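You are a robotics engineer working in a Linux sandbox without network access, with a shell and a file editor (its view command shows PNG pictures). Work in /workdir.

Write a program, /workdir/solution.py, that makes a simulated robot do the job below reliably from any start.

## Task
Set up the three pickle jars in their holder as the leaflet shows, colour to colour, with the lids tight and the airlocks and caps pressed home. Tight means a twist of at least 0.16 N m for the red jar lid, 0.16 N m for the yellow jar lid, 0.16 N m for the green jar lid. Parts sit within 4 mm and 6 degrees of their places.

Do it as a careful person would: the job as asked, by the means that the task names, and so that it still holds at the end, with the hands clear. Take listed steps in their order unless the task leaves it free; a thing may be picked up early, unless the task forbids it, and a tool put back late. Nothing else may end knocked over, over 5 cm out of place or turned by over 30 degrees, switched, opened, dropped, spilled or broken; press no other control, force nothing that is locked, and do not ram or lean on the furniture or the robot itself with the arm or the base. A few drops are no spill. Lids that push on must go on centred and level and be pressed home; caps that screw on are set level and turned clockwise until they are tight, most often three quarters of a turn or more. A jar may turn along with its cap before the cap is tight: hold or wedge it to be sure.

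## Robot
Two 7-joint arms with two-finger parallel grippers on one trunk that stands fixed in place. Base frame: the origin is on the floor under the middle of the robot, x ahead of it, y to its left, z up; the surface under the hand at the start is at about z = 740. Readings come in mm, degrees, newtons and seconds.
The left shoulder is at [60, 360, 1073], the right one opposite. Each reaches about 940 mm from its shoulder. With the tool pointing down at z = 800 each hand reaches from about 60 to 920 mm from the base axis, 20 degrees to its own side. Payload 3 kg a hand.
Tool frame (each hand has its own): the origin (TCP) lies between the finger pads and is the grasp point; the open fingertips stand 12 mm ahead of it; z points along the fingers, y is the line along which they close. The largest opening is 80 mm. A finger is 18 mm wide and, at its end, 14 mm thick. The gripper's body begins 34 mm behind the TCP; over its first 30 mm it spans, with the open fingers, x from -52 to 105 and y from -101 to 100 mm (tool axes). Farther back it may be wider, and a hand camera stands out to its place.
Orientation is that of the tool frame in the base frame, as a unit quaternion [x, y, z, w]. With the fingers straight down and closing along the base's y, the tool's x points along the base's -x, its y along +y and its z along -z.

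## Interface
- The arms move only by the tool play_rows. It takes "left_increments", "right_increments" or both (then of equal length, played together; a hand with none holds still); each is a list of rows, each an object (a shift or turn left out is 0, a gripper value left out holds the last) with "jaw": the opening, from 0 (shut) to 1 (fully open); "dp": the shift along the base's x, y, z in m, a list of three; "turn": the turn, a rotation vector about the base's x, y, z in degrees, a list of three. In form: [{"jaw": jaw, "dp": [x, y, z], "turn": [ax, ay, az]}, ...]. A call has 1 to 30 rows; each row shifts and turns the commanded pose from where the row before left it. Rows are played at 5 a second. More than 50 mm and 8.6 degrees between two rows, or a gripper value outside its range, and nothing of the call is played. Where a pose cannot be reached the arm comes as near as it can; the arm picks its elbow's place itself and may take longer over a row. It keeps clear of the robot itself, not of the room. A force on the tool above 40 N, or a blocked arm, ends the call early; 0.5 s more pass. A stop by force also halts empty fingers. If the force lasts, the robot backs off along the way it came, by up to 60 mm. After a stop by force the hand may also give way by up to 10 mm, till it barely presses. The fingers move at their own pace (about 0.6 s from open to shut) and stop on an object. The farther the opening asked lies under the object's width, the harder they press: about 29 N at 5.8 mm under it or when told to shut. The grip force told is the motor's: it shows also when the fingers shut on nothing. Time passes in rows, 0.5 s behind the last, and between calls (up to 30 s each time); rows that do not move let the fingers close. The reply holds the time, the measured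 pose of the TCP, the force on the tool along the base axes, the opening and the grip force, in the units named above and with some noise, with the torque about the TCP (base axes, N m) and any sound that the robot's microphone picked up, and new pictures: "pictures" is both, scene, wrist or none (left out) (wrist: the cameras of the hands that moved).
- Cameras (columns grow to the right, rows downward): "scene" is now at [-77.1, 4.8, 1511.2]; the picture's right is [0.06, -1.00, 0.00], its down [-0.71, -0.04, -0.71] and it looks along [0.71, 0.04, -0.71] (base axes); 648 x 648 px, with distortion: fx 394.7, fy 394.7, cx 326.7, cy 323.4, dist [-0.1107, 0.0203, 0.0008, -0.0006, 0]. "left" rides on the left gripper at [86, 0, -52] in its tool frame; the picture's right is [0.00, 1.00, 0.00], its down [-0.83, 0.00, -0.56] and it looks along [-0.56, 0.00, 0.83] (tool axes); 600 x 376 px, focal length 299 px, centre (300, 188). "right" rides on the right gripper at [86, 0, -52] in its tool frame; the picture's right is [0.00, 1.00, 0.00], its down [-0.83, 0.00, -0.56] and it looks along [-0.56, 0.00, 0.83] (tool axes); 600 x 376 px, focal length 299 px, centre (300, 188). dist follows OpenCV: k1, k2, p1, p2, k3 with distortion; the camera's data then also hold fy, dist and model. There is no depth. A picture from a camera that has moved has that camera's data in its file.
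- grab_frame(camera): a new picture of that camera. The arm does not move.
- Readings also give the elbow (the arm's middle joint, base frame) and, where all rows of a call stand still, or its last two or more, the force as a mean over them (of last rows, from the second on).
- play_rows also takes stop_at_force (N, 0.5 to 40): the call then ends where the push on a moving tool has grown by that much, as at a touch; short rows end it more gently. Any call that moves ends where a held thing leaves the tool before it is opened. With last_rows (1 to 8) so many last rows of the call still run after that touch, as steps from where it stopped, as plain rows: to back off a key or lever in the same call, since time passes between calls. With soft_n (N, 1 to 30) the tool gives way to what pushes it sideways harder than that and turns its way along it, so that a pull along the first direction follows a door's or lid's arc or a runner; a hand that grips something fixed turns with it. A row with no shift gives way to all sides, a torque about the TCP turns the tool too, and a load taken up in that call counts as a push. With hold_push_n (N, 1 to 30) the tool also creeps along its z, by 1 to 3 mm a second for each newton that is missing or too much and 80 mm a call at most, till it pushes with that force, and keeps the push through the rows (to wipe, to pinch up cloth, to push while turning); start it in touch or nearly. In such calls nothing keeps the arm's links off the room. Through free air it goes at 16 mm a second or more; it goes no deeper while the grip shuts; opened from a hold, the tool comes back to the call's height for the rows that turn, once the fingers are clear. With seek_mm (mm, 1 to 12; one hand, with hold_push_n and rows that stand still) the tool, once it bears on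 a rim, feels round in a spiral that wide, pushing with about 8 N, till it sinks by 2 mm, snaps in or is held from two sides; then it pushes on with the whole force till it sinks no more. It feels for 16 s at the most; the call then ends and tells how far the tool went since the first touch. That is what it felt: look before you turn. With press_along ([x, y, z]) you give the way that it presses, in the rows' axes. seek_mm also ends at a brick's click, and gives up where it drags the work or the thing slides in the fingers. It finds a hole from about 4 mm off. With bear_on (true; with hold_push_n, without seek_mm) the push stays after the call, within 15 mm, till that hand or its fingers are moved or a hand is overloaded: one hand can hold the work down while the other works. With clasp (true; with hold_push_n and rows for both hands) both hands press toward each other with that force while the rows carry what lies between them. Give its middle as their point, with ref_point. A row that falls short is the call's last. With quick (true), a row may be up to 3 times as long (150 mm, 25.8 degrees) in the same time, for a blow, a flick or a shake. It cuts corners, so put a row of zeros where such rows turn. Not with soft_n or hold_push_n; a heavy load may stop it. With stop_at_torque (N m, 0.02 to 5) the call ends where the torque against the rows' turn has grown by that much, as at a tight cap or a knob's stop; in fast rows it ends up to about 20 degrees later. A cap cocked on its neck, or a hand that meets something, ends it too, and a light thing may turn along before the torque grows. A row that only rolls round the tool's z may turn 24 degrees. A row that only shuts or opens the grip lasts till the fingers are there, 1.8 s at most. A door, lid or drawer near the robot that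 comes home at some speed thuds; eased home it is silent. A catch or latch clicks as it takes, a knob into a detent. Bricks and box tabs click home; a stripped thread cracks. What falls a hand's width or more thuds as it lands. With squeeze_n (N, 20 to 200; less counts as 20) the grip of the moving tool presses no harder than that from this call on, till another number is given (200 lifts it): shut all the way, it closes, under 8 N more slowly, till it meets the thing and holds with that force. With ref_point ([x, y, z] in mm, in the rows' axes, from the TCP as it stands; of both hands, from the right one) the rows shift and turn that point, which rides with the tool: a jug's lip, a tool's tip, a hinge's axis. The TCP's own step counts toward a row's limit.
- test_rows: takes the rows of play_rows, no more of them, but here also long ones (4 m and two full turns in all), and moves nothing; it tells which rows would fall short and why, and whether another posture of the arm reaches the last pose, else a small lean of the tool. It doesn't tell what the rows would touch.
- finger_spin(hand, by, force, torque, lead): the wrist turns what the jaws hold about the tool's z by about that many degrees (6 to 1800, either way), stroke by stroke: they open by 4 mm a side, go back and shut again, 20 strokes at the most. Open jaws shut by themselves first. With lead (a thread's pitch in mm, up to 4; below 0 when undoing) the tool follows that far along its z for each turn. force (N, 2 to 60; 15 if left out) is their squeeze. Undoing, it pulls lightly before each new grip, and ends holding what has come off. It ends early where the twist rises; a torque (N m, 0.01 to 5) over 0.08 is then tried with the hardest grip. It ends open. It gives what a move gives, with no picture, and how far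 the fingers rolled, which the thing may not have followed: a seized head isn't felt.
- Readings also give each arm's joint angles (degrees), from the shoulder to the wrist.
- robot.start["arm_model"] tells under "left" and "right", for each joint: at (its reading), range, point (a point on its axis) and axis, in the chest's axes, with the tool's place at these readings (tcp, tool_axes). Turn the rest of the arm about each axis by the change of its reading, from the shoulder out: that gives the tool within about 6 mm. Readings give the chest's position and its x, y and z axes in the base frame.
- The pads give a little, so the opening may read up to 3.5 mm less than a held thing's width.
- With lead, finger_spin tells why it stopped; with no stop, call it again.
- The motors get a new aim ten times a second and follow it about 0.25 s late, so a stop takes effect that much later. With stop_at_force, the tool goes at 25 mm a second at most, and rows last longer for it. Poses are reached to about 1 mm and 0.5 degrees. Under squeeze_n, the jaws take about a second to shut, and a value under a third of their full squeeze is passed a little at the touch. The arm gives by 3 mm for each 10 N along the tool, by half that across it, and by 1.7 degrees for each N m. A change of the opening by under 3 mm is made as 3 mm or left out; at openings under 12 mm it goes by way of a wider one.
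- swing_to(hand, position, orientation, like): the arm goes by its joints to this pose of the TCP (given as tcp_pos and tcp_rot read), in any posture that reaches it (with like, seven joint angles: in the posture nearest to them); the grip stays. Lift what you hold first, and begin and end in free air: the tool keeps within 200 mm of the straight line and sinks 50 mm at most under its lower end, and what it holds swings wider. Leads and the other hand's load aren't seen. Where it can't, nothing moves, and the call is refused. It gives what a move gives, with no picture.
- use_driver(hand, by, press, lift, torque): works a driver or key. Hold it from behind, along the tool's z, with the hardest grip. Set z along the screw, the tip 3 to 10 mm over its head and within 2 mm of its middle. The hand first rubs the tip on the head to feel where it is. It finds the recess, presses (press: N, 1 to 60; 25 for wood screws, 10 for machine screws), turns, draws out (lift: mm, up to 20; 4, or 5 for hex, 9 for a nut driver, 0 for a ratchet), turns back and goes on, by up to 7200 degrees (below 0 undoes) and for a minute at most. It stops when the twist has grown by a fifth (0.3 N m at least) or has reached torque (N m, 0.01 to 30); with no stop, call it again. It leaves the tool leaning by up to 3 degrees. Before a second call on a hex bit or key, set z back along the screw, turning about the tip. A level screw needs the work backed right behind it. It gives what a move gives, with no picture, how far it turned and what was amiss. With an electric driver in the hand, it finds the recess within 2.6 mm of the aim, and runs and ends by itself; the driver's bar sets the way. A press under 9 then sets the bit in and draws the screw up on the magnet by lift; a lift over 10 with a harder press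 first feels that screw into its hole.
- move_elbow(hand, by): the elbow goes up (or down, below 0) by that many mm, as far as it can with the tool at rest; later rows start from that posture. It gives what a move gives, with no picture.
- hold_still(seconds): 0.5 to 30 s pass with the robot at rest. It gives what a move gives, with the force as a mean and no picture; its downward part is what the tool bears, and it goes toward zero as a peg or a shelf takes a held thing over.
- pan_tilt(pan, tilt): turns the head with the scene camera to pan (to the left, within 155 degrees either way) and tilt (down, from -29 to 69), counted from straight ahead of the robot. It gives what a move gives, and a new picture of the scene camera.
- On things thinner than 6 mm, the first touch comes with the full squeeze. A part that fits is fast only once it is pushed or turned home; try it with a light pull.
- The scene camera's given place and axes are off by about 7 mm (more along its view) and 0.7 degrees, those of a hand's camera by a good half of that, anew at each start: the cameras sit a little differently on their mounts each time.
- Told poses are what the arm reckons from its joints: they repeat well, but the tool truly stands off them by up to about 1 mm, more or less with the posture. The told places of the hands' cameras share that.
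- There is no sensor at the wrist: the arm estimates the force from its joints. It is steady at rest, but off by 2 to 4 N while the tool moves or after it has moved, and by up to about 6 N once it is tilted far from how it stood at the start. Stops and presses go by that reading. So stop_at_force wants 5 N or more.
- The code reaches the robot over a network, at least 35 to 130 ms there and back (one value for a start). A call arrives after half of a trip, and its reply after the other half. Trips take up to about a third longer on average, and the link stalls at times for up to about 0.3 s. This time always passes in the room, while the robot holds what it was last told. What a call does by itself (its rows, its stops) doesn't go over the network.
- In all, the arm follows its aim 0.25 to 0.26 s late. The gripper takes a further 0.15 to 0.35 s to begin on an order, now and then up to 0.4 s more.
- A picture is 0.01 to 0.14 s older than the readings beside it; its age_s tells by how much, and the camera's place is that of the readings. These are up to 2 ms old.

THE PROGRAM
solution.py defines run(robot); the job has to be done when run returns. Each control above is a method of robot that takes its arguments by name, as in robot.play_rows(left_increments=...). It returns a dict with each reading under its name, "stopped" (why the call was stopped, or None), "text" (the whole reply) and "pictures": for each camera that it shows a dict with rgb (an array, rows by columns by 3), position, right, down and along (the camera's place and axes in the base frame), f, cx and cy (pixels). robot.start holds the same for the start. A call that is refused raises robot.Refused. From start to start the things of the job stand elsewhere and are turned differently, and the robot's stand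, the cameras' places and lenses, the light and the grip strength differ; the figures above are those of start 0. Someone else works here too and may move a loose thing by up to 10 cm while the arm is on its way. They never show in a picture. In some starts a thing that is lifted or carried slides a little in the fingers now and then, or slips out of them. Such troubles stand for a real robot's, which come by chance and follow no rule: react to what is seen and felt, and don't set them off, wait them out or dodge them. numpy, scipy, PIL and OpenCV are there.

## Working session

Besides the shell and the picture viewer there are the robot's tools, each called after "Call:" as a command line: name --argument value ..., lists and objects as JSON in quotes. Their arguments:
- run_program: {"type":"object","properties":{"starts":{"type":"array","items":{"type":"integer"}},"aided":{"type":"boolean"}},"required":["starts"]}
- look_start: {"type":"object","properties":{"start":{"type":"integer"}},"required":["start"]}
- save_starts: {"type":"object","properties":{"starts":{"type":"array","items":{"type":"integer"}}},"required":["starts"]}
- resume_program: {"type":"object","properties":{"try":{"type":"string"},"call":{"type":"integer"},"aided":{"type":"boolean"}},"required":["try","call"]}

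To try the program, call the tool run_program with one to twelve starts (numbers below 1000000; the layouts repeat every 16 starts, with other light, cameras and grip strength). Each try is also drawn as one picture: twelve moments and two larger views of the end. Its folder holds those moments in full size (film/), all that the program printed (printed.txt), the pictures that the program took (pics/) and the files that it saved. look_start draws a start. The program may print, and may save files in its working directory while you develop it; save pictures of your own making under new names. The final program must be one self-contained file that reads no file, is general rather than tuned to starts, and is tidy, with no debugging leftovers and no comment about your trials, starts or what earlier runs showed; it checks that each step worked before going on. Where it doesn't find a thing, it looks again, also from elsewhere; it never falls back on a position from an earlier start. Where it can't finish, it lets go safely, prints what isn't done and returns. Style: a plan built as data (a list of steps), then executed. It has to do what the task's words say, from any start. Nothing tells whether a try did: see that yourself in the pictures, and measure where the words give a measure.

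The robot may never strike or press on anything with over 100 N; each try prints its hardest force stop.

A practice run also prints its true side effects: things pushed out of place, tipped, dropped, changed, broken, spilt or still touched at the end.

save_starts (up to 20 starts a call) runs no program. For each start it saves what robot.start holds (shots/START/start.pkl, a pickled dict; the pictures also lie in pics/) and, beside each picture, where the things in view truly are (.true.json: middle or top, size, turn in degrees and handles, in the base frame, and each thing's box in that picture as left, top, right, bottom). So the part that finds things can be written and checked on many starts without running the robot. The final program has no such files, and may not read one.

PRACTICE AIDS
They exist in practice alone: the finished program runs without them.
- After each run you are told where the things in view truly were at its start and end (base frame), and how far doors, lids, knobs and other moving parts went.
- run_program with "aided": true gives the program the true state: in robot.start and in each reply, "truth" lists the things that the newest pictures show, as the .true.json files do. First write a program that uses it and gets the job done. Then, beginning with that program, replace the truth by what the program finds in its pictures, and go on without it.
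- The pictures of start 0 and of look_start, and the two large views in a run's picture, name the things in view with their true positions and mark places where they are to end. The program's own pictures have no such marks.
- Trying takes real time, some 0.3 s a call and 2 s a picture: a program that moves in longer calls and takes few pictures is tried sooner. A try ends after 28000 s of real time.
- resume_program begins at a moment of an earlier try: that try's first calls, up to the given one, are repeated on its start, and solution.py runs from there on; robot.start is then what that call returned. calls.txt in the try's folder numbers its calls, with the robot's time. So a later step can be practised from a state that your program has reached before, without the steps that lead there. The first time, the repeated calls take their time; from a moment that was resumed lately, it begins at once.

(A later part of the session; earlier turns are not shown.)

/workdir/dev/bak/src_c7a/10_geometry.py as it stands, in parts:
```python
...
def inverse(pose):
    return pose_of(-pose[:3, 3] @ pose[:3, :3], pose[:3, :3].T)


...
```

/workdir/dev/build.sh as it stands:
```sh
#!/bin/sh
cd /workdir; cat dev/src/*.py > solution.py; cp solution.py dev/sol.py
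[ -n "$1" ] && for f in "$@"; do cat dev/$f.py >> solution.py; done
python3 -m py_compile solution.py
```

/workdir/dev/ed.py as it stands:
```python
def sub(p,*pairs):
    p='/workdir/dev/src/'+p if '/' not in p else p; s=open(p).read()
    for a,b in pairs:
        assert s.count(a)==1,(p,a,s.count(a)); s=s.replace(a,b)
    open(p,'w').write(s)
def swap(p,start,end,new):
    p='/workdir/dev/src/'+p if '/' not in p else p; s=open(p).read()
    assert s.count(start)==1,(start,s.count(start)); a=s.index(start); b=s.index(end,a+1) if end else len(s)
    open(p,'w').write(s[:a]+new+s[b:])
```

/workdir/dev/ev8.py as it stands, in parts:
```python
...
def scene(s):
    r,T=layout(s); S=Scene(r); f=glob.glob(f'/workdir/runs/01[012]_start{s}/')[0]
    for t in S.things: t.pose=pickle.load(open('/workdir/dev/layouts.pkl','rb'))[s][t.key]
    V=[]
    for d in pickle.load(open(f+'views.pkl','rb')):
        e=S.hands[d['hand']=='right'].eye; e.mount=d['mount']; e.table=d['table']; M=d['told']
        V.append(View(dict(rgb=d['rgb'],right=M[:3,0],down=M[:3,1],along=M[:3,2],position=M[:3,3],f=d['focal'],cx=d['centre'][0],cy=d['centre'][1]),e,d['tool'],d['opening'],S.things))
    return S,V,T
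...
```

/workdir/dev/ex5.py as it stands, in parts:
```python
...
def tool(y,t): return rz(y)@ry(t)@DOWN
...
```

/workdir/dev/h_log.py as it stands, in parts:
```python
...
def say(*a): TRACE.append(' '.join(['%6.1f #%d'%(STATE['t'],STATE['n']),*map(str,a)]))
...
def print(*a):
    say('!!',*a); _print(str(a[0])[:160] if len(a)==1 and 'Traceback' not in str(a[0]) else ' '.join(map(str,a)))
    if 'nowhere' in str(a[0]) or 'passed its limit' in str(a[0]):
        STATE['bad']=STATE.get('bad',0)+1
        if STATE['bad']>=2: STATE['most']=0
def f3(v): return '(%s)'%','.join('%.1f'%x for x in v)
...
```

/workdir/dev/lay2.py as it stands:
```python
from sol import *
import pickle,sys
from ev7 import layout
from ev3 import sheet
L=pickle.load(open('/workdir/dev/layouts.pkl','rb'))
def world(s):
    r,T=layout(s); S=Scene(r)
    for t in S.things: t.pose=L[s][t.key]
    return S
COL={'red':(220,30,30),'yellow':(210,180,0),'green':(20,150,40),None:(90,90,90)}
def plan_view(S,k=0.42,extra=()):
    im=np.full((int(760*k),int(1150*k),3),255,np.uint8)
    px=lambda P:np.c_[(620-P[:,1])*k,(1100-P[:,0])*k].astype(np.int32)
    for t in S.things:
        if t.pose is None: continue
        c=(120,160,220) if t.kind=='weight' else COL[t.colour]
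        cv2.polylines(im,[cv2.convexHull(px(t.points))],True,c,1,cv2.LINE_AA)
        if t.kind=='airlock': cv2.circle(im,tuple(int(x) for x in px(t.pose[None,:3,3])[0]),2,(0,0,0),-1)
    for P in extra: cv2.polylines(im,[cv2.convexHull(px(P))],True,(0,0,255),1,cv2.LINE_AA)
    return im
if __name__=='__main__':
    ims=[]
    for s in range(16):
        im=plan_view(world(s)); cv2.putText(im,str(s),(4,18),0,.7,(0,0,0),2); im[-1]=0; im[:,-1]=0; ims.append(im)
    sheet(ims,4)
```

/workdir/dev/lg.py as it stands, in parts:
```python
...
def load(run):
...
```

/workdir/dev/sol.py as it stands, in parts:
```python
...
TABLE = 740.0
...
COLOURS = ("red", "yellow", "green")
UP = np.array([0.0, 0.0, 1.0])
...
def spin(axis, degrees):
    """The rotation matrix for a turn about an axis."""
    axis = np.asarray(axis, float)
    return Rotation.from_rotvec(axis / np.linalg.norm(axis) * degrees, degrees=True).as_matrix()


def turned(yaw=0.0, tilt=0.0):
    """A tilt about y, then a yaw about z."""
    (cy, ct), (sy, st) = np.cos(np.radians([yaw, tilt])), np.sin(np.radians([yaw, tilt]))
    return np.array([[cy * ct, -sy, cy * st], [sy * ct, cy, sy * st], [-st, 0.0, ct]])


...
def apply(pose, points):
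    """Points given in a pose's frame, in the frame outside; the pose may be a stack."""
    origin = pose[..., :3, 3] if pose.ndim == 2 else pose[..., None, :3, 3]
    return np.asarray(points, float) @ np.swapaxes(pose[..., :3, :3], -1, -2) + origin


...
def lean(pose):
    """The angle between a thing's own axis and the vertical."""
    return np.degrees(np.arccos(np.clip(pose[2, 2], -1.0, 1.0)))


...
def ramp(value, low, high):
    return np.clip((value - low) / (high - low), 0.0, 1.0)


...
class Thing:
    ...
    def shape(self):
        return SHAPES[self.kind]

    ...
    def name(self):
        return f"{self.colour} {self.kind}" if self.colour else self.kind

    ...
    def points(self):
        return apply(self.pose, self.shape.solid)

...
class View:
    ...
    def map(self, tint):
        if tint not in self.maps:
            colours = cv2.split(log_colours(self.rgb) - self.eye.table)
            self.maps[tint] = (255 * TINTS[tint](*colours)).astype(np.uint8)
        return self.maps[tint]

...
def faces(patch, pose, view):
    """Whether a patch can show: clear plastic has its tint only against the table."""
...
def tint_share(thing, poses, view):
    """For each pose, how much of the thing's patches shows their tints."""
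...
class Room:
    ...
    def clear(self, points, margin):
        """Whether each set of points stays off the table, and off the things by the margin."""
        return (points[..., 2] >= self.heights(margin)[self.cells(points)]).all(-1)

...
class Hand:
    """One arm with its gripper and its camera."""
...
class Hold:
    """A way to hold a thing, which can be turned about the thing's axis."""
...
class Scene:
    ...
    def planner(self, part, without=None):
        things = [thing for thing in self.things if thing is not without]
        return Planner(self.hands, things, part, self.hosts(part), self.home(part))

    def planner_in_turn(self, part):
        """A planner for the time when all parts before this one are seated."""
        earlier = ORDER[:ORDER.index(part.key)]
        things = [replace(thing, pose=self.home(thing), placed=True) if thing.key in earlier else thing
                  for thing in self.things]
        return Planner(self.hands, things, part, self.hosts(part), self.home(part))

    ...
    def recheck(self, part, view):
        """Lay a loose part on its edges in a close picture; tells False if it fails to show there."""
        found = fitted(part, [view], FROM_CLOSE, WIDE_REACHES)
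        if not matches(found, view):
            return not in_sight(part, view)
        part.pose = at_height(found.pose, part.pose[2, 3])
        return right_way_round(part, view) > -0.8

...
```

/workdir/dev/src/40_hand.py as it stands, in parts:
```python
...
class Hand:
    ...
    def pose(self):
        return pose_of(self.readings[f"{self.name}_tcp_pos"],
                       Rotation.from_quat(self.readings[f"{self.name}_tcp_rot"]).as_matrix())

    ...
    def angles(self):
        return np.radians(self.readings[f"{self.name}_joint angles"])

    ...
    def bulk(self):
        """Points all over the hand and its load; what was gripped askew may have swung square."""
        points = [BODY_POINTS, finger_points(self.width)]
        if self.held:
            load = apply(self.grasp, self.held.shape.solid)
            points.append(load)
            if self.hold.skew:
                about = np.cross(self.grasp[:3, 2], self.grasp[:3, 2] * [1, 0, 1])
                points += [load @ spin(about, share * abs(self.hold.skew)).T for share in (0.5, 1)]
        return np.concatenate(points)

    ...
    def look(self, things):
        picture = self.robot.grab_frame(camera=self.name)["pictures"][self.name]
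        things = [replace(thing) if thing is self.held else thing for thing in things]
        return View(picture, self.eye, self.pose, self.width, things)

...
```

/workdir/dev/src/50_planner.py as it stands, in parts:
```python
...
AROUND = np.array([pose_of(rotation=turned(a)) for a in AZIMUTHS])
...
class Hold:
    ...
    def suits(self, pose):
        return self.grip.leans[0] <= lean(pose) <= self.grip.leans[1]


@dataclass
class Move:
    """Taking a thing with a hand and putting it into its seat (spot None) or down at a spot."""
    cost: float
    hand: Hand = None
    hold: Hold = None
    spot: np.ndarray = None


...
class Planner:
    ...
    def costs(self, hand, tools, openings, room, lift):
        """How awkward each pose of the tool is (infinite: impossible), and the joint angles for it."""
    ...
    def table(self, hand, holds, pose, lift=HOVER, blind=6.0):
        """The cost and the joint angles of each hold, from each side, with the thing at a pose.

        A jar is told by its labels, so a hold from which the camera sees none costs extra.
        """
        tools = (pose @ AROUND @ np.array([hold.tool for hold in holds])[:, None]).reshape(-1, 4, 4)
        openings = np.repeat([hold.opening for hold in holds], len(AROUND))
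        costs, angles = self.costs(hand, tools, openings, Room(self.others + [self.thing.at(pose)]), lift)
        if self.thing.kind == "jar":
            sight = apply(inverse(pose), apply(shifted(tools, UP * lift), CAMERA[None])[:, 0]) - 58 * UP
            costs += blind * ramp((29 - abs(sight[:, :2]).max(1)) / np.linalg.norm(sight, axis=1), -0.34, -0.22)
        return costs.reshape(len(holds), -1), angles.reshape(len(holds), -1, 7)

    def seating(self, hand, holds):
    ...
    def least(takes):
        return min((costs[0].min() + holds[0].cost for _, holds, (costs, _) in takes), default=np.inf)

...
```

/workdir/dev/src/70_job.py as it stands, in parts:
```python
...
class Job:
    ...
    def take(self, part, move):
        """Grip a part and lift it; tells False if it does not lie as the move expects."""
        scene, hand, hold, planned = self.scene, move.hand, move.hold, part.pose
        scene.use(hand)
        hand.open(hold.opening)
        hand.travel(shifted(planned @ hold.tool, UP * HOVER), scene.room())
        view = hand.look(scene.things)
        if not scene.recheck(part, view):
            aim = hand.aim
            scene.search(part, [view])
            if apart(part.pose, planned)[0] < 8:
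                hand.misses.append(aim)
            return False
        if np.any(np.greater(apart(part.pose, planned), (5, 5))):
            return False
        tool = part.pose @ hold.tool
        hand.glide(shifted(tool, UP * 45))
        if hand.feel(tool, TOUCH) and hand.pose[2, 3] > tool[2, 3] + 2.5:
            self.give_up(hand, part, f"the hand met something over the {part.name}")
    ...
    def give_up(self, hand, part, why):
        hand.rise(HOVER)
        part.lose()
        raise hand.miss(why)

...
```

View /workdir/runs/025_start123/film.png

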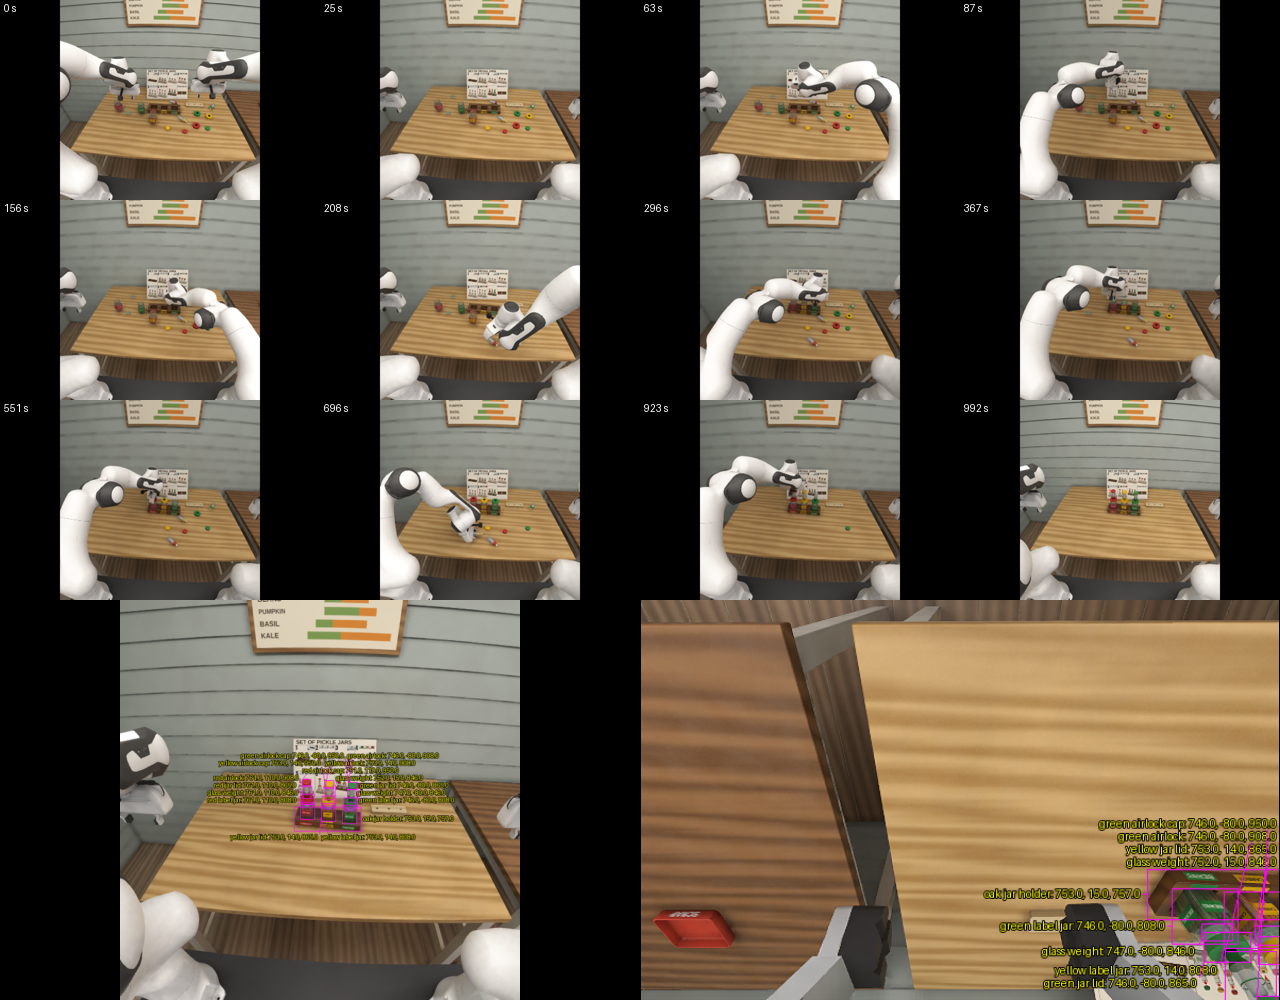

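```bash
cd /workdir/dev; cat > moved.py <<'E'
# when did things move (truth in the logged views) while not held
from lg import *
for r in sys.argv[1:]:
    last={}
    for v in load(r):
        for x in v.truth or []:
            if 'weight' in x['name']: continue
            c=np.array(x['centre']); w=x['name'].split(); key=(w[-1],w[0] if w[-1]!='holder' else None)
            if x['name'] in last:
                n,c0,y0,held=last[x['name']]
                d=np.linalg.norm(c-c0)
                if 2.5<d and not held and v.held!=key and d<130 and (w[-1]=='holder' or c0[2]<802 and c[2]<802): print(r,x['name'],'#%d..%d'%(n,v.n),c0,'->',c,y0,x['yaw'],v.tag[-2:])
            last[x['name']]=(v.n,c,x['yaw'],v.held==key)
E
python3 moved.py 025_start{109,113,115,117,118,120,123} 022_start{110,111,112,114,116} 018_start{101,103,104,106,107} | cut -c1-170; sed -n 1,22p ../runs/025_start123/trace.txt | cut -c1-170
```

```text
025_start115 airlock rack #392..398 [ 790. -230.  749.] -> [ 764. -237.  749.] -90.0 -72.0 ['set_down', 'regard']
025_start123 oak jar holder #112..119 [761.  14. 757.] -> [753.  15. 757.] -91.0 -95.0 ['set_down', 'regard']
022_start110 green label jar #146..154 [737. 543. 799.] -> [652. 565. 769.] 165.0 -14.0 ['look_round', 'picture_from']
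022_start110 green airlock #512..520 [ 382. -140.  756.] -> [ 378. -119.  756.] 2.0 3.0 ['look_round', 'picture_from']
022_start111 red airlock #418..429 [ 401. -180.  756.] -> [389. -79. 756.] 44.0 73.0 ['look_round', 'picture_from']
022_start114 green airlock #99..104 [811.  71. 756.] -> [826.   2. 756.] -36.0 63.0 ['new', 'take']
022_start114 green airlock #104..110 [826.   2. 756.] -> [831. -18. 756.] 63.0 -117.0 ['look_round', 'picture_from']
022_start116 oak jar holder #325..331 [640. 120. 757.] -> [635. 122. 757.] -90.0 -92.0 ['set_down', 'regard']
018_start104 yellow jar lid #233..238 [550.  81. 750.] -> [525.  39. 750.] 73.0 73.0 ['new', 'take']
018_start104 yellow jar lid #238..244 [525.  39. 750.] -> [521.  32. 750.] 73.0 73.0 ['search', 'look_round']
018_start106 airlock rack #420..430 [ 740. -280.  749.] -> [ 738. -285.  749.] -90.0 -89.0 ['new', 'let_go']
018_start107 green airlock #459..468 [ 817. -451.  756.] -> [ 700. -459.  756.] -39.0 -44.0 ['new', 'let_go']
   0.0 #0 STEP find the things
  23.6 #25     elbow left [-94.0, 327.8, 1358.8]
  94.3 #88     elbow left [298.9, 303.2, 1288.1]
 109.7 #100 STEP fetch forward what the jars would hem in
 109.7 #100   take red airlock (862.8,-80.5,756.0) right slant 94 skew 65 cost 25.5 to (440.0,-85.0,756.0) lean 90
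 146.1 #104     elbow left [-100.9, 350.9, 1357.0]
 155.3 #109    recheck True red airlock ag 0.87/151 err (-0.9,0.7,-0.0) lean 90.0/90
 159.5 #111     feel 8.0 free (-0.1,-0.6,0.8) z 763.1
 159.5 #112    recheck True red airlock ag 0.41/149 err (-1.2,0.1,0.0) lean 90.0/90
 161.7 #113     shut 34.8 26.6
 169.5 #119    grasp red airlock ag 0.06/87 err (22.9,13.9,-8.4) lean 90.4/100 change (-3.1,-0.1,1.1) (-0.5,-0.2,0.3)
 172.8 #120     feel 8.0 touch (0.1,-0.1,7.0) z 763.8
 175.3 #123    recheck False red airlock ag 0.03/151 err (21.0,17.0,0.0) lean 90.0/90
 175.3 #123    SEARCH red airlock
 214.3 #148    examine True (418.4,-57.3,756.0) red airlock ag 0.93/165 err (-0.8,-0.3,0.0) lean 90.0/90
 214.3 #148    found red airlock (418.2,-57.3,756.0) lean 90 
 214.3 #148 STEP stand the yellow jar in its pocket
 214.3 #148   take yellow jar (603.0,98.8,799.0) left slant 10 skew 0 cost 0.2 
 228.3 #157    recheck True yellow jar ag 1.00/98 err (-0.2,0.9,-0.0) lean 0.0/0
 232.3 #159     feel 8.0 free (-0.4,-0.8,-0.3) z 853.6
 232.3 #160    recheck True yellow jar ag 0.55/120 err (-0.2,0.9,-0.0) lean 0.0/0
 234.1 #161     shut 51.6 28.0
```

```bash
cd /workdir/dev; cat > ev29.py <<'E'
# skewed picks: the airlock in the tool frame before and after
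from lg import *
import os
for r in sorted(os.listdir('/workdir/runs')):
    if not os.path.exists(f'/workdir/runs/{r}/log.pkl') or r<'018': continue
    V=load(r)
    for a,b in zip(V,V[1:]):
        if a.tag[-1]=='take' and b.held and b.held[0]=='airlock' and a.held is None and b.truth and a.truth:
            t=a.T[b.held]; G=inverse(a.tool)@t.pose; ax=G[:3,2]
            skew=np.degrees(np.arcsin(ax[1]))
            if abs(skew)<4: continue
            x=[x for x in b.truth if x['name']==t.name]
            if not x: print(r,b.n,'skew %.0f unseen'%skew); continue
            x=x[0]; c=apply(inverse(b.tool),np.array(x['centre']))
            about=np.cross(ax,ax*[1,0,1]); S=spin(about,abs(skew))
            # candidates for the true axis
            best=max((b.tool[:3,:3].T@turned(x['yaw']+d,x['tilt'])[:,2] for d in (0,90,180,270)),key=lambda u:u@(S@ax))
            print(r[:3],r[9:],b.n,'w %.1f'%b.opening,'skew %.0f'%skew,'ax',ax.round(2),'mid',apply(G,t.shape.middle).round(),'-> true',c.round(),best.round(2),'pred',(S@apply(G,t.shape.middle)).round(),(S@ax).round(2))
E
python3 ev29.py; grep -B1 -A9 "take green airlock (83" ../runs/025_start115/trace.txt | cut -c1-170
```

```text
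022 109 122 w 30.7 skew 15 ax [-0.97  0.26  0.01] mid [12. -2.  3.] -> true [12.  1.  5.] [-0.9  -0.43  0.03] pred [12.  1.  3.] [-1.   -0.    0.01]
022 109 524 w 35.0 skew -65 ax [ 0.41 -0.91 -0.07] mid [-8. 10.  4.] -> true [-38.  12.   2.] [0.99 0.15 0.  ] pred [-12.  -4.   5.] [ 0.98  0.   -0.18]
022 110 492 w 30.8 skew 10 ax [ 0.99  0.17 -0.01] mid [-21.  -3.   5.] -> true [-21.  -0.   5.] [ 0.97  0.22 -0.08] pred [-21.   0.   5.] [ 1.   -0.   -0.01]
022 112 370 w 31.5 skew 5 ax [0.93 0.09 0.34] mid [-4.  0.  2.] -> true [-1.  1.  3.] [0.93 0.13 0.34] pred [-4.  1.  2.] [0.94 0.   0.34]
022 113 141 w 31.6 skew -55 ax [-0.56 -0.82  0.1 ] mid [ 8. 12.  2.] -> true [36.  3. -4.] [-0.98  0.04  0.18] pred [14.  1.  1.] [-0.98  0.    0.17]
022 114 140 w 31.2 skew 35 ax [0.77 0.58 0.28] mid [-4. -5.  2.] -> true [3. 1. 4.] [0.94 0.02 0.35] pred [-6. -2.  2.] [0.94 0.   0.34]
022 115 483 w 34.0 skew 65 ax [-0.41  0.91  0.08] mid [  7. -10.  -0.] -> true [ 41. -16.  -7.] [-0.88  0.45  0.16] pred [12.  2. -1.] [-0.98 -0.    0.19]
022 116 331 w 31.5 skew -55 ax [ 0.58 -0.82 -0.  ] mid [-12.  12.  -1.] -> true [-40.   7.  18.] [ 0.75  0.35 -0.56] pred [-17.  -3.  -1.] [ 1. -0. -0.]
022 116 403 w 30.6 skew -30 ax [ 0.87 -0.5   0.  ] mid [-17.  10.  -0.] -> true [-16.  -0.  -1.] [1.   0.07 0.  ] pred [-20.   0.  -0.] [1.   0.   0.01]
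025 109 118 w 32.4 skew 25 ax [-0.89  0.42  0.15] mid [ 4. -2.  2.] -> true [-3.  1.  2.] [-0.92  0.36  0.17] pred [ 4. -1.  2.] [-0.99 -0.    0.17]
025 109 389 w 31.7 skew -20 ax [-0.94 -0.34  0.  ] mid [12.  4.  5.] -> true [14.  1.  6.] [-0.96 -0.27 -0.05] pred [13.  0.  5.] [-1. -0.  0.]
025 113 139 w 30.7 skew 50 ax [0.63 0.77 0.11] mid [ -8. -11.   2.] -> true [-2. -0.  3.] [0.99 0.   0.1 ] pred [-14.  -2.   1.] [0.99 0.   0.17]
025 115 398 w 30.7 skew 55 ax [-0.57  0.82  0.1 ] mid [ 2. -8.  4.] -> true [24. -0. -2.] [-0.77 -0.61  0.17] pred [ 8. -4.  3.] [-0.98 -0.    0.18]
025 120 112 w 31.6 skew 15 ax [0.84 0.26 0.48] mid [-3. -2. -2.] -> true [ 0.  1. -1.] [ 0.8  -0.41  0.44] pred [-3. -1. -2.] [ 0.87 -0.    0.5 ]
025 121 149 w 34.4 skew 65 ax [ 0.42  0.91 -0.07] mid [ -9. -11.   4.] -> true [-40. -13.  -6.] [0.96 0.19 0.19] pred [-13.   4.   4.] [ 0.99  0.   -0.17]
025 123 119 w 34.8 skew -65 ax [ 0.42 -0.9   0.08] mid [-9. 10.  5.] -> true [-37.  13.  -6.] [0.78 0.54 0.31] pred [-13.  -3.   4.] [0.98 0.   0.18]
 665.0 #384 STEP press the green airlock into its lid
 665.0 #384   take green airlock (830.2,-132.4,756.0) right slant 96 skew 55 cost 17.4 to (525.0,-20.0,756.0) lean 90
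 681.8 #389    recheck True green airlock ag 0.22/188 err (1.1,0.7,0.0) lean 90.0/90
 686.0 #391     feel 8.0 free (-0.0,-0.7,1.1) z 759.7
 686.0 #392    recheck True green airlock ag 0.31/238 err (2.1,1.0,0.0) lean 90.0/90
 688.6 #393     shut 30.7 44.9
 695.6 #398    grasp green airlock ag 0.02/205 err (-3.8,21.5,-8.0) lean 82.3/102 change (1.8,-0.8,1.9) (-6.1,-4.7,3.2)
 700.0 #400     feel 8.0 touch (0.1,0.2,9.0) z 763.7
 702.6 #403    recheck False green airlock ag 0.02/181 err (-6.0,18.0,0.0) lean 90.0/90
 702.6 #403    SEARCH green airlock
 721.6 #418    examine True (486.3,-37.8,756.0) green airlock ag 0.77/145 err (0.9,-0.3,-0.0) lean 90.0/90
```

```bash
cd /workdir/dev; cat > /tmp/e3.py <<'E'
import sys; sys.path.insert(0,'/workdir/dev')
from ed import *
sub('40_hand.py',
('''            load = apply(self.grasp, self.held.shape.solid)
            points.append(load)
            if self.hold.skew:
                about = np.cross(self.grasp[:3, 2], self.grasp[:3, 2] * [1, 0, 1])
                points += [load @ spin(about, share * abs(self.hold.skew)).T for share in (0.5, 1)]
''','''            points.append(self.hold.swept(self.held.shape.solid))
'''),
('''"""Points all over the hand and its load; what was gripped askew may have swung square."""''','''"""Points all over the hand and its load."""'''))
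sub('50_planner.py',
('''        return self.grip.leans[0] <= lean(pose) <= self.grip.leans[1]
''','''        return self.grip.leans[0] <= lean(pose) <= self.grip.leans[1]

    def swept(self, points):
        """Where points of the thing get to, in the tool's frame: gripped askew, it swings square and slides."""
        grasp = inverse(self.tool)
        if not self.skew:
            return apply(grasp, points)
        about, slide = np.cross(grasp[:3, 2], grasp[:3, 2] * [1, 0, 1]), 28 * ramp(abs(self.skew), 35, 58)
        return np.concatenate([apply(grasp, points - UP * share * slide) @ spin(about, share * abs(self.skew)).T
                               for share in np.linspace(0, 1, 4)])
'''),
('''        A jar is told by its labels, so a hold from which the camera sees none costs extra.
        """
''','''        A jar is told by its labels, so a hold from which the camera sees none costs extra.
        A lying one has to be taken nearly square to its faces.
        """
'''),
('''        return costs.reshape(len(holds), -1), angles.reshape(len(holds), -1, 7)
''','''            if lean(pose) > 30:
                squareness = abs(tools[:, :3, 1] @ pose[:3, :2]).max(1)
                costs += np.where(squareness > 0.96, 100 * (1 - squareness), np.inf)
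        for k in np.flatnonzero(np.isfinite(costs)):
            costs[k] += self.jostling(holds[k // len(AROUND)], tools[k])
        return costs.reshape(len(holds), -1), angles.reshape(len(holds), -1, 7)

    def jostling(self, hold, tool):
        """The cost of what a thing pushes aside as it swings square in the fingers."""
        if not hold.skew:
            return 0.0
        core = apply(tool, hold.swept(np.linspace(10, self.thing.shape.height, 9)[:, None] * UP))
        core[:, 2] = np.maximum(core[:, 2], TABLE + 16)
        return 40 * np.mean(~self.around.clear(core[:, None], 16))
'''))
sub('70_job.py',
('''        view = hand.look(scene.things)
        if not scene.recheck(replace(part), view) and tint_share(part, part.pose[None], view)[0] < 0.6:
            self.give_up(hand, part, f"the {part.name} is not between the fingers")
        widest = hold.opening - 3 if hold.skew else hold.grip.width + 3
''','''        widest = hold.grip.width + 3 if hold.grip.final and not hold.skew else hold.opening - 3
'''))
E
python3 /tmp/e3.py && sh build.sh && cat > ev30.py <<'E'
# hard airlocks: chosen hold and jostling
from lay2 import *
import time
for s in map(int,sys.argv[1:]):
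    S=world(s); out=[]
    for c in COLOURS:
        p=S.parts['airlock',c]; t0=time.time()
        for nm,P in(('now',S.planner(p)),('turn',S.planner_in_turn(p))):
            if not P.takes: out.append('%s %s none'%(c[0],nm)); continue
            hand,holds,(costs,_)=min(P.takes,key=lambda t:P.least([t])); h=holds[0]
            if not h.skew and nm=='now' and P.difficulty<3 and S.planner_in_turn(p).difficulty<3: break
            tool=p.pose@AROUND[np.argmin(costs[0])]@h.tool
            out.append('%s %s %s skew %d d %.1f j %.1f'%(c[0],nm,hand.name[0],h.skew,P.difficulty,P.jostling(h,tool)))
    print(s,' | '.join(out),flush=True)
E
(python3 ev30.py 0 1 2 3 4 5 6 7 > /tmp/p1.txt &  python3 ev30.py 8 9 10 11 12 13 14 15 > /tmp/p2.txt; wait); cat /tmp/p1.txt /tmp/p2.txt
```

```text
0 y now r skew 0 d 4.8 j 0.0 | y turn r skew 0 d 4.8 j 0.0
1 g now r skew 0 d 3.9 j 0.0 | g turn none
2 g now l skew -5 d 2.4 j 0.0 | g turn none
3 g now r skew 0 d 8.5 j 0.0 | g turn r skew 0 d 8.5 j 0.0
4 r now l skew 50 d 12.5 j 6.7 | r turn r skew 30 d 5.0 j 2.2 | y now l skew 50 d 20.3 j 15.6 | y turn r skew 50 d 24.1 j 15.6
5 
6 
7 g now l skew -45 d 5.6 j 0.0 | g turn none
8 g now l skew -15 d 5.5 j 0.0 | g turn none
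9 r now l skew -20 d 7.5 j 2.2 | r turn none
10 r now r skew 0 d 7.2 j 0.0 | r turn r skew 0 d 7.2 j 0.0 | y now r skew 0 d 2.5 j 0.0 | y turn r skew 0 d 3.8 j 0.0
11 r now r skew 45 d 10.8 j 1.1 | r turn none
12 g now r skew 50 d 7.4 j 1.1 | g turn none
13 r now r skew -30 d 2.8 j 0.0 | r turn r skew -35 d 5.9 j 0.0 | g now r skew 20 d 2.5 j 0.0 | g turn none
14 g now l skew -10 d 2.1 j 0.0 | g turn l skew -10 d 5.1 j 0.0
15 r now l skew 0 d 3.6 j 0.0 | r turn none | g now l skew 40 d 2.1 j 0.0 | g turn r skew 0 d 0.0 j 0.0
```

```bash
cd /workdir; for r in runs/*/trace.txt; do awk -v r=$(basename $(dirname $r)) '/ shut /{t=$1} /STOP.*left the tool/{row=$7} /slipped/{print r, $1-t, "row",row, $0}' $r; done | cut -c1-170; cat > dev/h_drop.py <<'E'

# ======== practice only: let carried parts fall, to exercise the recovery
import random
_play=Hand.play
def _dropping(self,rows,**options):
    rng=STATE.setdefault('rng',random.Random(str(self.robot.start['left_tcp_pos'])+'a'))
    if self.held and not options and 'dp' in rows[0] and STATE.get('drops',0)<5 and rng.random()<0.05 and self.pose[2,3]+1000*sum(r['dp'][2] for r in rows)>770:
        STATE['drops']=STATE.get('drops',0)+1; k=rng.randrange(len(rows)); name=self.held.name
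        rows=rows[:k]+[{**rows[k],'jaw':min(1,(self.width+12)/80)}]+rows[k+1:k+3]
        _play(self,rows+[{}]*2); say('   DROP',name,f3(self.pose[:3,3]))
        return _play(self,[{'jaw':0}])
    return _play(self,rows,**options)
Hand.play=_dropping
STATE['most']=1800
E
sh dev/build.sh h_log h_drop
```

```text
018_start105 1.3 row row  305.1 #208 !! stand the yellow jar in its pocket: the yellow jar slipped out of the fingers
018_start105 4.9 row row  905.4 #569 !! press the green airlock into its lid: the green airlock slipped out of the fingers
018_start105 4.7 row row 1181.3 #773 !! press the green cap onto its airlock: the green cap slipped out of the fingers
018_start106 5.3 row row  580.6 #361 !! press the yellow airlock into its lid: the yellow airlock slipped out of the fingers
022_start110 1.4 row row  179.4 #148 !! stand the green jar in its pocket: the green jar slipped out of the fingers
022_start110 2.9 row row  635.4 #422 !! press the red airlock into its lid: the red airlock slipped out of the fingers
022_start110 1.4 row row  802.4 #514 !! press the green airlock into its lid: the green airlock slipped out of the fingers
022_start111 4.8 row row  643.7 #423 !! press the red airlock into its lid: the red airlock slipped out of the fingers
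022_start113 2.6 row row  481.7 #341 !! put a weight into the green jar: the green weight slipped out of the fingers
022_start113 4.8 row row 1043.2 #649 !! press the red cap onto its airlock: the red cap slipped out of the fingers
022_start113 13.7 row row 1429.7 #858 !! press the red cap onto its airlock: the red cap slipped out of the fingers
022_start113 5 row row 1536.6 #928 !! press the red cap onto its airlock: the red cap slipped out of the fingers
022_start115 4.5 row row  712.2 #420 !! press the red airlock into its lid: the red airlock slipped out of the fingers
025_start121 3.1 row row  318.0 #200 !! stand the yellow jar in its pocket: the yellow jar slipped out of the fingers
```

Call:
run_program --starts '[128,131,132,137,138,140]' --aided true

```text
start 128: the program ran to its end; ended at 455 s after 295 calls; force stops 0; side effects: none; picture: runs/026_start128/film.png
truly, at the start (base frame, mm): oak jar holder middle [564.0, -9.0, 757.0], turned -170.0 degrees; red label jar middle [814.0, 361.0, 799.0], turned 54.0 degrees; glass weight middle [557.0, 517.0, 753.0], turned 91.0 degrees; yellow label jar middle [742.0, 121.0, 799.0], turned 92.0 degrees; glass weight middle [714.0, 252.0, 753.0], turned -163.0 degrees; green label jar middle [696.0, 344.0, 799.0], turned -75.0 degrees; glass weight middle [549.0, 225.0, 753.0], turned 53.0 degrees; red jar lid middle [694.0, -164.0, 750.0], turned 144.0 degrees; red airlock middle [561.0, -368.0, 756.0], turned -78.0 degrees; red airlock cap middle [443.0, -212.0, 746.0], turned -82.0 degrees; yellow jar lid middle [542.0, -145.0, 750.0], turned 28.0 degrees; yellow airlock middle [899.0, -361.0, 756.0], turned -48.0 degrees; yellow airlock cap middle [805.0, -38.0, 746.0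], turned 82.0 degrees; green jar lid middle [601.0, -298.0, 750.0], turned 46.0 degrees; green airlock middle [716.0, -424.0, 756.0], turned 118.0 degrees; green airlock cap middle [777.0, 37.0, 746.0], turned 180.0 degrees
truly, at the end (base frame, mm): oak jar holder middle [564.0, -9.0, 757.0], turned -170.0 degrees; red label jar middle [657.0, 8.0, 808.0], turned 10.0 degrees; glass weight middle [557.0, 517.0, 753.0], turned 91.0 degrees; yellow label jar middle [563.0, -10.0, 808.0], turned 100.0 degrees; glass weight middle [563.0, -11.0, 846.0], turned 174.0 degrees; green label jar middle [469.0, -25.0, 808.0], turned -170.0 degrees; glass weight middle [571.0, 55.0, 753.0], turned 150.0 degrees; red jar lid middle [694.0, -164.0, 750.0], turned 144.0 degrees; red airlock middle [561.0, -368.0, 756.0], turned -78.0 degrees; red airlock cap middle [443.0, -212.0, 746.0], turned -82.0 degrees; yellow jar lid middle [542.0, -145.0, 750.0], turned 28.0 degrees; yellow airlock middle [899.0, -361.0, 756.0], turned -48.0 degrees; yellow airlock cap middle [621.0, 181.0, 746.0], turned 123.0 degrees; green jar lid middle [601.0, -298.0, 750.0], turned 46.0 degrees; green airlock middle [716.0, -424.0, 756.0], turned 118.0 degrees; green airlock cap middle [645.0, 87.0, 746.0], turned -177.0 degrees
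fetch forward what the jars would hem in: the green cap slipped out of the fingers
put a weight into the red jar: the red weight slipped out of the fingers
put a weight into the red jar: no way was found to bring the red weight to its seat
put a weight into the red jar: no way was found to bring the red weight to its seat
put a weight into the red jar: no way was found to bring the red weight to its seat
put a weight into the red jar: no way was found to bring the red weight to its seat
put a weight into the red jar: no way was found to bring the red weight to its seat
put a weight into the red jar: no way was found to bring the red weight to its seat
put a weight into the red jar: no way was found to bring the red weight to its seat
put a weight into the red jar: no way was found to bring the red weight to its seat
put a weight into the red jar: no way was found to bring the red weight to its seat
put a weight into the red jar: no way was found to bring the red weight to its seat
put a weight into the red jar: no way was found to bring the red weight to its seat
put a weight into the red jar: no way was found to bring the red weight to its seat
put a weight into the red jar: no way was found to bring the red weight to its seat
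Not done: put a weight into the red jar; put a weight into the green jar; screw the yellow lid on tight; screw the red lid on tight; screw the green lid on tigh
cpu 134 views 50 calls 295 t 455.3

start 131: the program ran to its end; ended at 372 s after 267 calls; force stops 0; side effects: none; picture: runs/026_start131/film.png
truly, at the start (base frame, mm): oak jar holder middle [767.0, 112.0, 757.0], turned 83.0 degrees; red label jar middle [878.0, 421.0, 799.0], turned 141.0 degrees; glass weight middle [739.0, 374.0, 753.0], turned -14.0 degrees; yellow label jar middle [611.0, 413.0, 799.0], turned -137.0 degrees; glass weight middle [652.0, 278.0, 753.0], turned 151.0 degrees; green label jar middle [535.0, 253.0, 799.0], turned -131.0 degrees; glass weight middle [945.0, 294.0, 753.0], turned -56.0 degrees; red jar lid middle [437.0, -135.0, 750.0], turned -29.0 degrees; red airlock middle [514.0, -344.0, 756.0], turned 8.0 degrees; red airlock cap middle [649.0, 105.0, 746.0], turned -153.0 degrees; yellow jar lid middle [510.0, 60.0, 750.0], turned -99.0 degrees; yellow airlock middle [666.0, -99.0, 756.0], turned 169.0 degrees; yellow airlock cap middle [626.0, 6.0, 746.0], turned -59.0 degrees; green jar lid middle [598.0, -229.0, 750.0], turned 53.0 degrees; green airlock middle [830.0, -132.0, 756.0], turned 95.0 degrees; green airlock cap middle [801.0, -385.0, 746.0], turned 40.0 degrees
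truly, at the end (base frame, mm): oak jar holder middle [767.0, 112.0, 757.0], turned 83.0 degrees; red label jar middle [756.0, 17.0, 808.0], turned 83.0 degrees; glass weight middle [757.0, 17.0, 846.0], turned -51.0 degrees; yellow label jar middle [767.0, 112.0, 808.0], turned 172.0 degrees; glass weight middle [768.0, 111.0, 846.0], turned 146.0 degrees; green label jar middle [780.0, 206.0, 808.0], turned 173.0 degrees; glass weight middle [998.0, 303.0, 753.0], turned -56.0 degrees; red jar lid middle [437.0, -135.0, 750.0], turned -29.0 degrees; red airlock middle [514.0, -344.0, 756.0], turned 8.0 degrees; red airlock cap middle [649.0, 105.0, 746.0], turned -153.0 degrees; yellow jar lid middle [510.0, 60.0, 750.0], turned -99.0 degrees; yellow airlock middle [666.0, -99.0, 756.0], turned 169.0 degrees; yellow airlock cap middle [626.0, 6.0, 746.0], turned -59.0 degrees; green jar lid middle [598.0, -229.0, 750.0], turned 53.0 degrees; green airlock middle [830.0, -132.0, 756.0], turned 95.0 degrees; green airlock cap middle [801.0, -385.0, 746.0], turned 40.0 degrees
put a weight into the red jar: the red weight slipped out of the fingers
put a weight into the green jar: the fingers did not close on the green weight as they should
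put a weight into the green jar: no way was found to bring the green weight to its seat
put a weight into the green jar: no way was found to bring the green weight to its seat
put a weight into the green jar: no way was found to bring the green weight to its seat
put a weight into the green jar: no way was found to bring the green weight to its seat
put a weight into the green jar: no way was found to bring the green weight to its seat
put a weight into the green jar: no way was found to bring the green weight to its seat
put a weight into the green jar: no way was found to bring the green weight to its seat
put a weight into the green jar: no way was found to bring the green weight to its seat
put a weight into the green jar: no way was found to bring the green weight to its seat
put a weight into the green jar: no way was found to bring the green weight to its seat
put a weight into the green jar: no way was found to bring the green weight to its seat
put a weight into the green jar: no way was found to bring the green weight to its seat
put a weight into the green jar: no way was found to bring the green weight to its seat
Not done: put a weight into the green jar; screw the yellow lid on tight; screw the red lid on tight; screw the green lid on tight; press the yellow airlock int
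cpu 46 views 47 calls 267 t 371.6

start 132: the program ran to its end; ended at 1187 s after 700 calls; force stops 0; side effects: none; picture: runs/026_start132/film.png
truly, at the start (base frame, mm): oak jar holder middle [640.0, 120.0, 757.0], turned -90.0 degrees; red label jar middle [487.0, 358.0, 799.0], turned -94.0 degrees; glass weight middle [534.0, 49.0, 753.0], turned 65.0 degrees; yellow label jar middle [872.0, 457.0, 799.0], turned 121.0 degrees; glass weight middle [593.0, 338.0, 753.0], turned -160.0 degrees; green label jar middle [686.0, 358.0, 799.0], turned -9.0 degrees; glass weight middle [776.0, 79.0, 753.0], turned 3.0 degrees; red jar lid middle [579.0, -212.0, 750.0], turned -12.0 degrees; red airlock middle [780.0, -8.0, 756.0], turned -126.0 degrees; red airlock cap middle [532.0, -88.0, 746.0], turned -106.0 degrees; yellow jar lid middle [469.0, 184.0, 750.0], turned -40.0 degrees; yellow airlock middle [719.0, -13.0, 756.0], turned 55.0 degrees; yellow airlock cap middle [921.0, -183.0, 746.0], turned 111.0 degrees; green jar lid middle [408.0, -115.0, 750.0], turned 113.0 degrees; green airlock middle [719.0, -348.0, 756.0], turned -68.0 degrees; green airlock cap middle [641.0, -410.0, 746.0], turned 0.0 degrees
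truly, at the end (base frame, mm): oak jar holder middle [637.0, 123.0, 757.0], turned -92.0 degrees; red label jar middle [639.0, 218.0, 808.0], turned -91.0 degrees; glass weight middle [638.0, 218.0, 846.0], turned 84.0 degrees; yellow label jar middle [637.0, 123.0, 808.0], turned 89.0 degrees; glass weight middle [634.0, 28.0, 846.0], turned -131.0 degrees; green label jar middle [634.0, 28.0, 808.0], turned -1.0 degrees; glass weight middle [637.0, 123.0, 846.0], turned 8.0 degrees; red jar lid middle [639.0, 218.0, 865.0], turned -14.0 degrees; red airlock middle [639.0, 218.0, 908.0], turned -40.0 degrees; red airlock cap middle [639.0, 218.0, 950.0], turned -93.0 degrees; yellow jar lid middle [637.0, 123.0, 865.0], turned -131.0 degrees; yellow airlock middle [637.0, 123.0, 908.0], turned -167.0 degrees; yellow airlock cap middle [637.0, 123.0, 950.0], turned 95.0 degrees; green jar lid middle [634.0, 28.0, 865.0], turned 22.0 degrees; green airlock middle [634.0, 28.0, 908.0], turned -46.0 degrees; green airlock cap middle [634.0, 28.0, 950.0], turned 28.0 degrees
put a weight into the yellow jar: the yellow weight slipped out of the fingers
All three jars are set up.
cpu 172 views 117 calls 700 t 1187.5

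start 137: the program ran to its end; ended at 2073 s after 1022 calls; force stops 0; side effects: none; picture: runs/026_start137/film.png
truly, at the start (base frame, mm): oak jar holder middle [714.0, 95.0, 757.0], turned -91.0 degrees; red label jar middle [687.0, 486.0, 799.0], turned 131.0 degrees; glass weight middle [483.0, 87.0, 753.0], turned 52.0 degrees; yellow label jar middle [962.0, 382.0, 799.0], turned -74.0 degrees; glass weight middle [570.0, 411.0, 753.0], turned -169.0 degrees; green label jar middle [405.0, 187.0, 799.0], turned -156.0 degrees; glass weight middle [586.0, 317.0, 753.0], turned -76.0 degrees; red jar lid middle [875.0, -153.0, 750.0], turned 76.0 degrees; red airlock middle [825.0, 80.0, 756.0], turned 126.0 degrees; red airlock cap middle [508.0, 167.0, 746.0], turned -89.0 degrees; yellow jar lid middle [688.0, -114.0, 750.0], turned 89.0 degrees; yellow airlock middle [470.0, -228.0, 756.0], turned 91.0 degrees; yellow airlock cap middle [581.0, -212.0, 746.0], turned 22.0 degrees; green jar lid middle [575.0, -103.0, 750.0], turned -165.0 degrees; green airlock middle [732.0, -294.0, 756.0], turned -85.0 degrees; green airlock cap middle [627.0, -329.0, 746.0], turned -7.0 degrees
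truly, at the end (base frame, mm): oak jar holder middle [714.0, 95.0, 757.0], turned -91.0 degrees; red label jar middle [716.0, 190.0, 808.0], turned 90.0 degrees; yellow label jar middle [714.0, 95.0, 808.0], turned -90.0 degrees; glass weight middle [711.0, 0.0, 846.0], turned 158.0 degrees; green label jar middle [712.0, 0.0, 808.0], turned 177.0 degrees; red jar lid middle [716.0, 190.0, 865.0], turned 16.0 degrees; red airlock middle [518.0, 185.0, 756.0], turned -59.0 degrees; red airlock cap middle [485.0, 209.0, 746.0], turned -84.0 degrees; yellow jar lid middle [714.0, 95.0, 865.0], turned -16.0 degrees; yellow airlock middle [714.0, 95.0, 908.0], turned -166.0 degrees; yellow airlock cap middle [581.0, -212.0, 746.0], turned 22.0 degrees; green jar lid middle [712.0, 0.0, 865.0], turned 111.0 degrees; green airlock middle [732.0, -294.0, 756.0], turned -85.0 degrees; green airlock cap middle [627.0, -329.0, 746.0], turned -7.0 degrees
stand the yellow jar in its pocket: the yellow jar slipped out of the fingers
press the red airlock into its lid: the hand met something over the red airlock
press the red airlock into its lid: the hand met something over the red airlock
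press the red airlock into its lid: the hand met something over the red airlock
press the red airlock into its lid: the hand met something over the red airlock
press the red airlock into its lid: the hand met something over the red airlock
press the red airlock into its lid: the hand met something over the red airlock
press the red airlock into its lid: the hand met something over the red airlock
press the red airlock into its lid: the hand met something over the red airlock
press the red airlock into its lid: the hand met something over the red airlock
press the red airlock into its lid: the hand met something over the red airlock
press the red airlock into its lid: the hand met something over the red airlock
press the red airlock into its lid: the hand met something over the red airlock
press the red airlock into its lid: the hand met something over the red airlock
press the red airlock into its lid: the hand met something over the red airlock
Not done: press the red airlock into its lid; press the green airlock into its lid; press the yellow cap onto its airlock; press the red cap onto its airlock; p
cpu 498 views 160 calls 1022 t 2072.8

start 138: the program ran to its end; ended at 1020 s after 573 calls; force stops 0; side effects: none; picture: runs/026_start138/film.png
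truly, at the start (base frame, mm): oak jar holder middle [622.0, -10.0, 757.0], turned -91.0 degrees; red label jar middle [508.0, 159.0, 799.0], turned -106.0 degrees; glass weight middle [489.0, 333.0, 753.0], turned -119.0 degrees; yellow label jar middle [649.0, 457.0, 799.0], turned -92.0 degrees; glass weight middle [438.0, 38.0, 753.0], turned 136.0 degrees; green label jar middle [635.0, 269.0, 799.0], turned -34.0 degrees; glass weight middle [730.0, 255.0, 753.0], turned 128.0 degrees; red jar lid middle [518.0, -440.0, 750.0], turned 113.0 degrees; red airlock middle [734.0, -154.0, 756.0], turned -40.0 degrees; red airlock cap middle [576.0, -261.0, 746.0], turned 149.0 degrees; yellow jar lid middle [735.0, 62.0, 750.0], turned -165.0 degrees; yellow airlock middle [505.0, -131.0, 756.0], turned -21.0 degrees; yellow airlock cap middle [658.0, -350.0, 746.0], turned 97.0 degrees; green jar lid middle [482.0, -230.0, 750.0], turned 149.0 degrees; green airlock middle [504.0, -59.0, 756.0], turned 105.0 degrees; green airlock cap middle [915.0, -393.0, 746.0], turned 121.0 degrees
truly, at the end (base frame, mm): oak jar holder middle [622.0, -10.0, 757.0], turned -91.0 degrees; red label jar middle [624.0, 84.0, 808.0], turned -90.0 degrees; glass weight middle [496.0, -93.0, 753.0], turned 145.0 degrees; yellow label jar middle [622.0, -10.0, 808.0], turned -91.0 degrees; glass weight middle [623.0, -10.0, 846.0], turned 111.0 degrees; green label jar middle [619.0, -106.0, 808.0], turned -90.0 degrees; red jar lid middle [624.0, 84.0, 865.0], turned 67.0 degrees; red airlock middle [624.0, 84.0, 908.0], turned 105.0 degrees; red airlock cap middle [624.0, 84.0, 950.0], turned -167.0 degrees; yellow jar lid middle [622.0, -10.0, 865.0], turned 117.0 degrees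; yellow airlock middle [622.0, -10.0, 908.0], turned -51.0 degrees; yellow airlock cap middle [622.0, -10.0, 950.0], turned 125.0 degrees; green jar lid middle [619.0, -106.0, 865.0], turned 59.0 degrees; green airlock middle [620.0, -105.0, 908.0], turned 57.0 degrees; green airlock cap middle [619.0, -106.0, 950.0], turned 134.0 degrees
put a weight into the green jar: the green weight slipped out of the fingers
screw the yellow lid on tight: the yellow lid slipped out of the fingers
press the yellow cap onto its airlock: the yellow cap slipped out of the fingers
All three jars are set up.
cpu 169 views 92 calls 573 t 1019.6

start 140: the program ran to its end; ended at 1223 s after 704 calls; force stops 0; side effects: none; picture: runs/026_start140/film.png
truly, at the start (base frame, mm): oak jar holder middle [649.0, -8.0, 757.0], turned -88.0 degrees; red label jar middle [478.0, 106.0, 799.0], turned 139.0 degrees; glass weight middle [745.0, 445.0, 753.0], turned -5.0 degrees; yellow label jar middle [536.0, 396.0, 799.0], turned -48.0 degrees; glass weight middle [597.0, 283.0, 753.0], turned -58.0 degrees; green label jar middle [774.0, 310.0, 799.0], turned -141.0 degrees; glass weight middle [360.0, 110.0, 753.0], turned -101.0 degrees; red jar lid middle [578.0, -426.0, 750.0], turned 25.0 degrees; red airlock middle [815.0, -265.0, 756.0], turned -93.0 degrees; red airlock cap middle [761.0, 131.0, 746.0], turned -110.0 degrees; yellow jar lid middle [493.0, -308.0, 750.0], turned 180.0 degrees; yellow airlock middle [844.0, -406.0, 756.0], turned -65.0 degrees; yellow airlock cap middle [758.0, -457.0, 746.0], turned 6.0 degrees; green jar lid middle [647.0, -262.0, 750.0], turned 30.0 degrees; green airlock middle [764.0, -96.0, 756.0], turned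 89.0 degrees; green airlock cap middle [505.0, 12.0, 746.0], turned 96.0 degrees
truly, at the end (base frame, mm): oak jar holder middle [649.0, -8.0, 757.0], turned -88.0 degrees; red label jar middle [646.0, 87.0, 808.0], turned 92.0 degrees; glass weight middle [645.0, 88.0, 846.0], turned -33.0 degrees; yellow label jar middle [650.0, -9.0, 808.0], turned -88.0 degrees; glass weight middle [649.0, -8.0, 846.0], turned -87.0 degrees; green label jar middle [652.0, -103.0, 808.0], turned -177.0 degrees; glass weight middle [652.0, -103.0, 846.0], turned -146.0 degrees; red jar lid middle [646.0, 87.0, 865.0], turned -17.0 degrees; red airlock middle [646.0, 87.0, 908.0], turned -175.0 degrees; red airlock cap middle [646.0, 87.0, 950.0], turned -77.0 degrees; yellow jar lid middle [650.0, -9.0, 865.0], turned 106.0 degrees; yellow airlock middle [650.0, -9.0, 908.0], turned -43.0 degrees; yellow airlock cap middle [650.0, -9.0, 950.0], turned 39.0 degrees; green jar lid middle [652.0, -103.0, 865.0], turned -42.0 degrees; green airlock middle [652.0, -103.0, 908.0], turned -66.0 degrees; green airlock cap middle [652.0, -103.0, 950.0], turned 100.0 degrees
put a weight into the red jar: the red weight slipped out of the fingers
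screw the red lid on tight: the red lid slipped out of the fingers
press the red airlock into its lid: the red airlock slipped out of the fingers
press the red airlock into its lid: the red airlock does not show in the fingers as it should
All three jars are set up.
cpu 201 views 112 calls 704 t 1223.0
```

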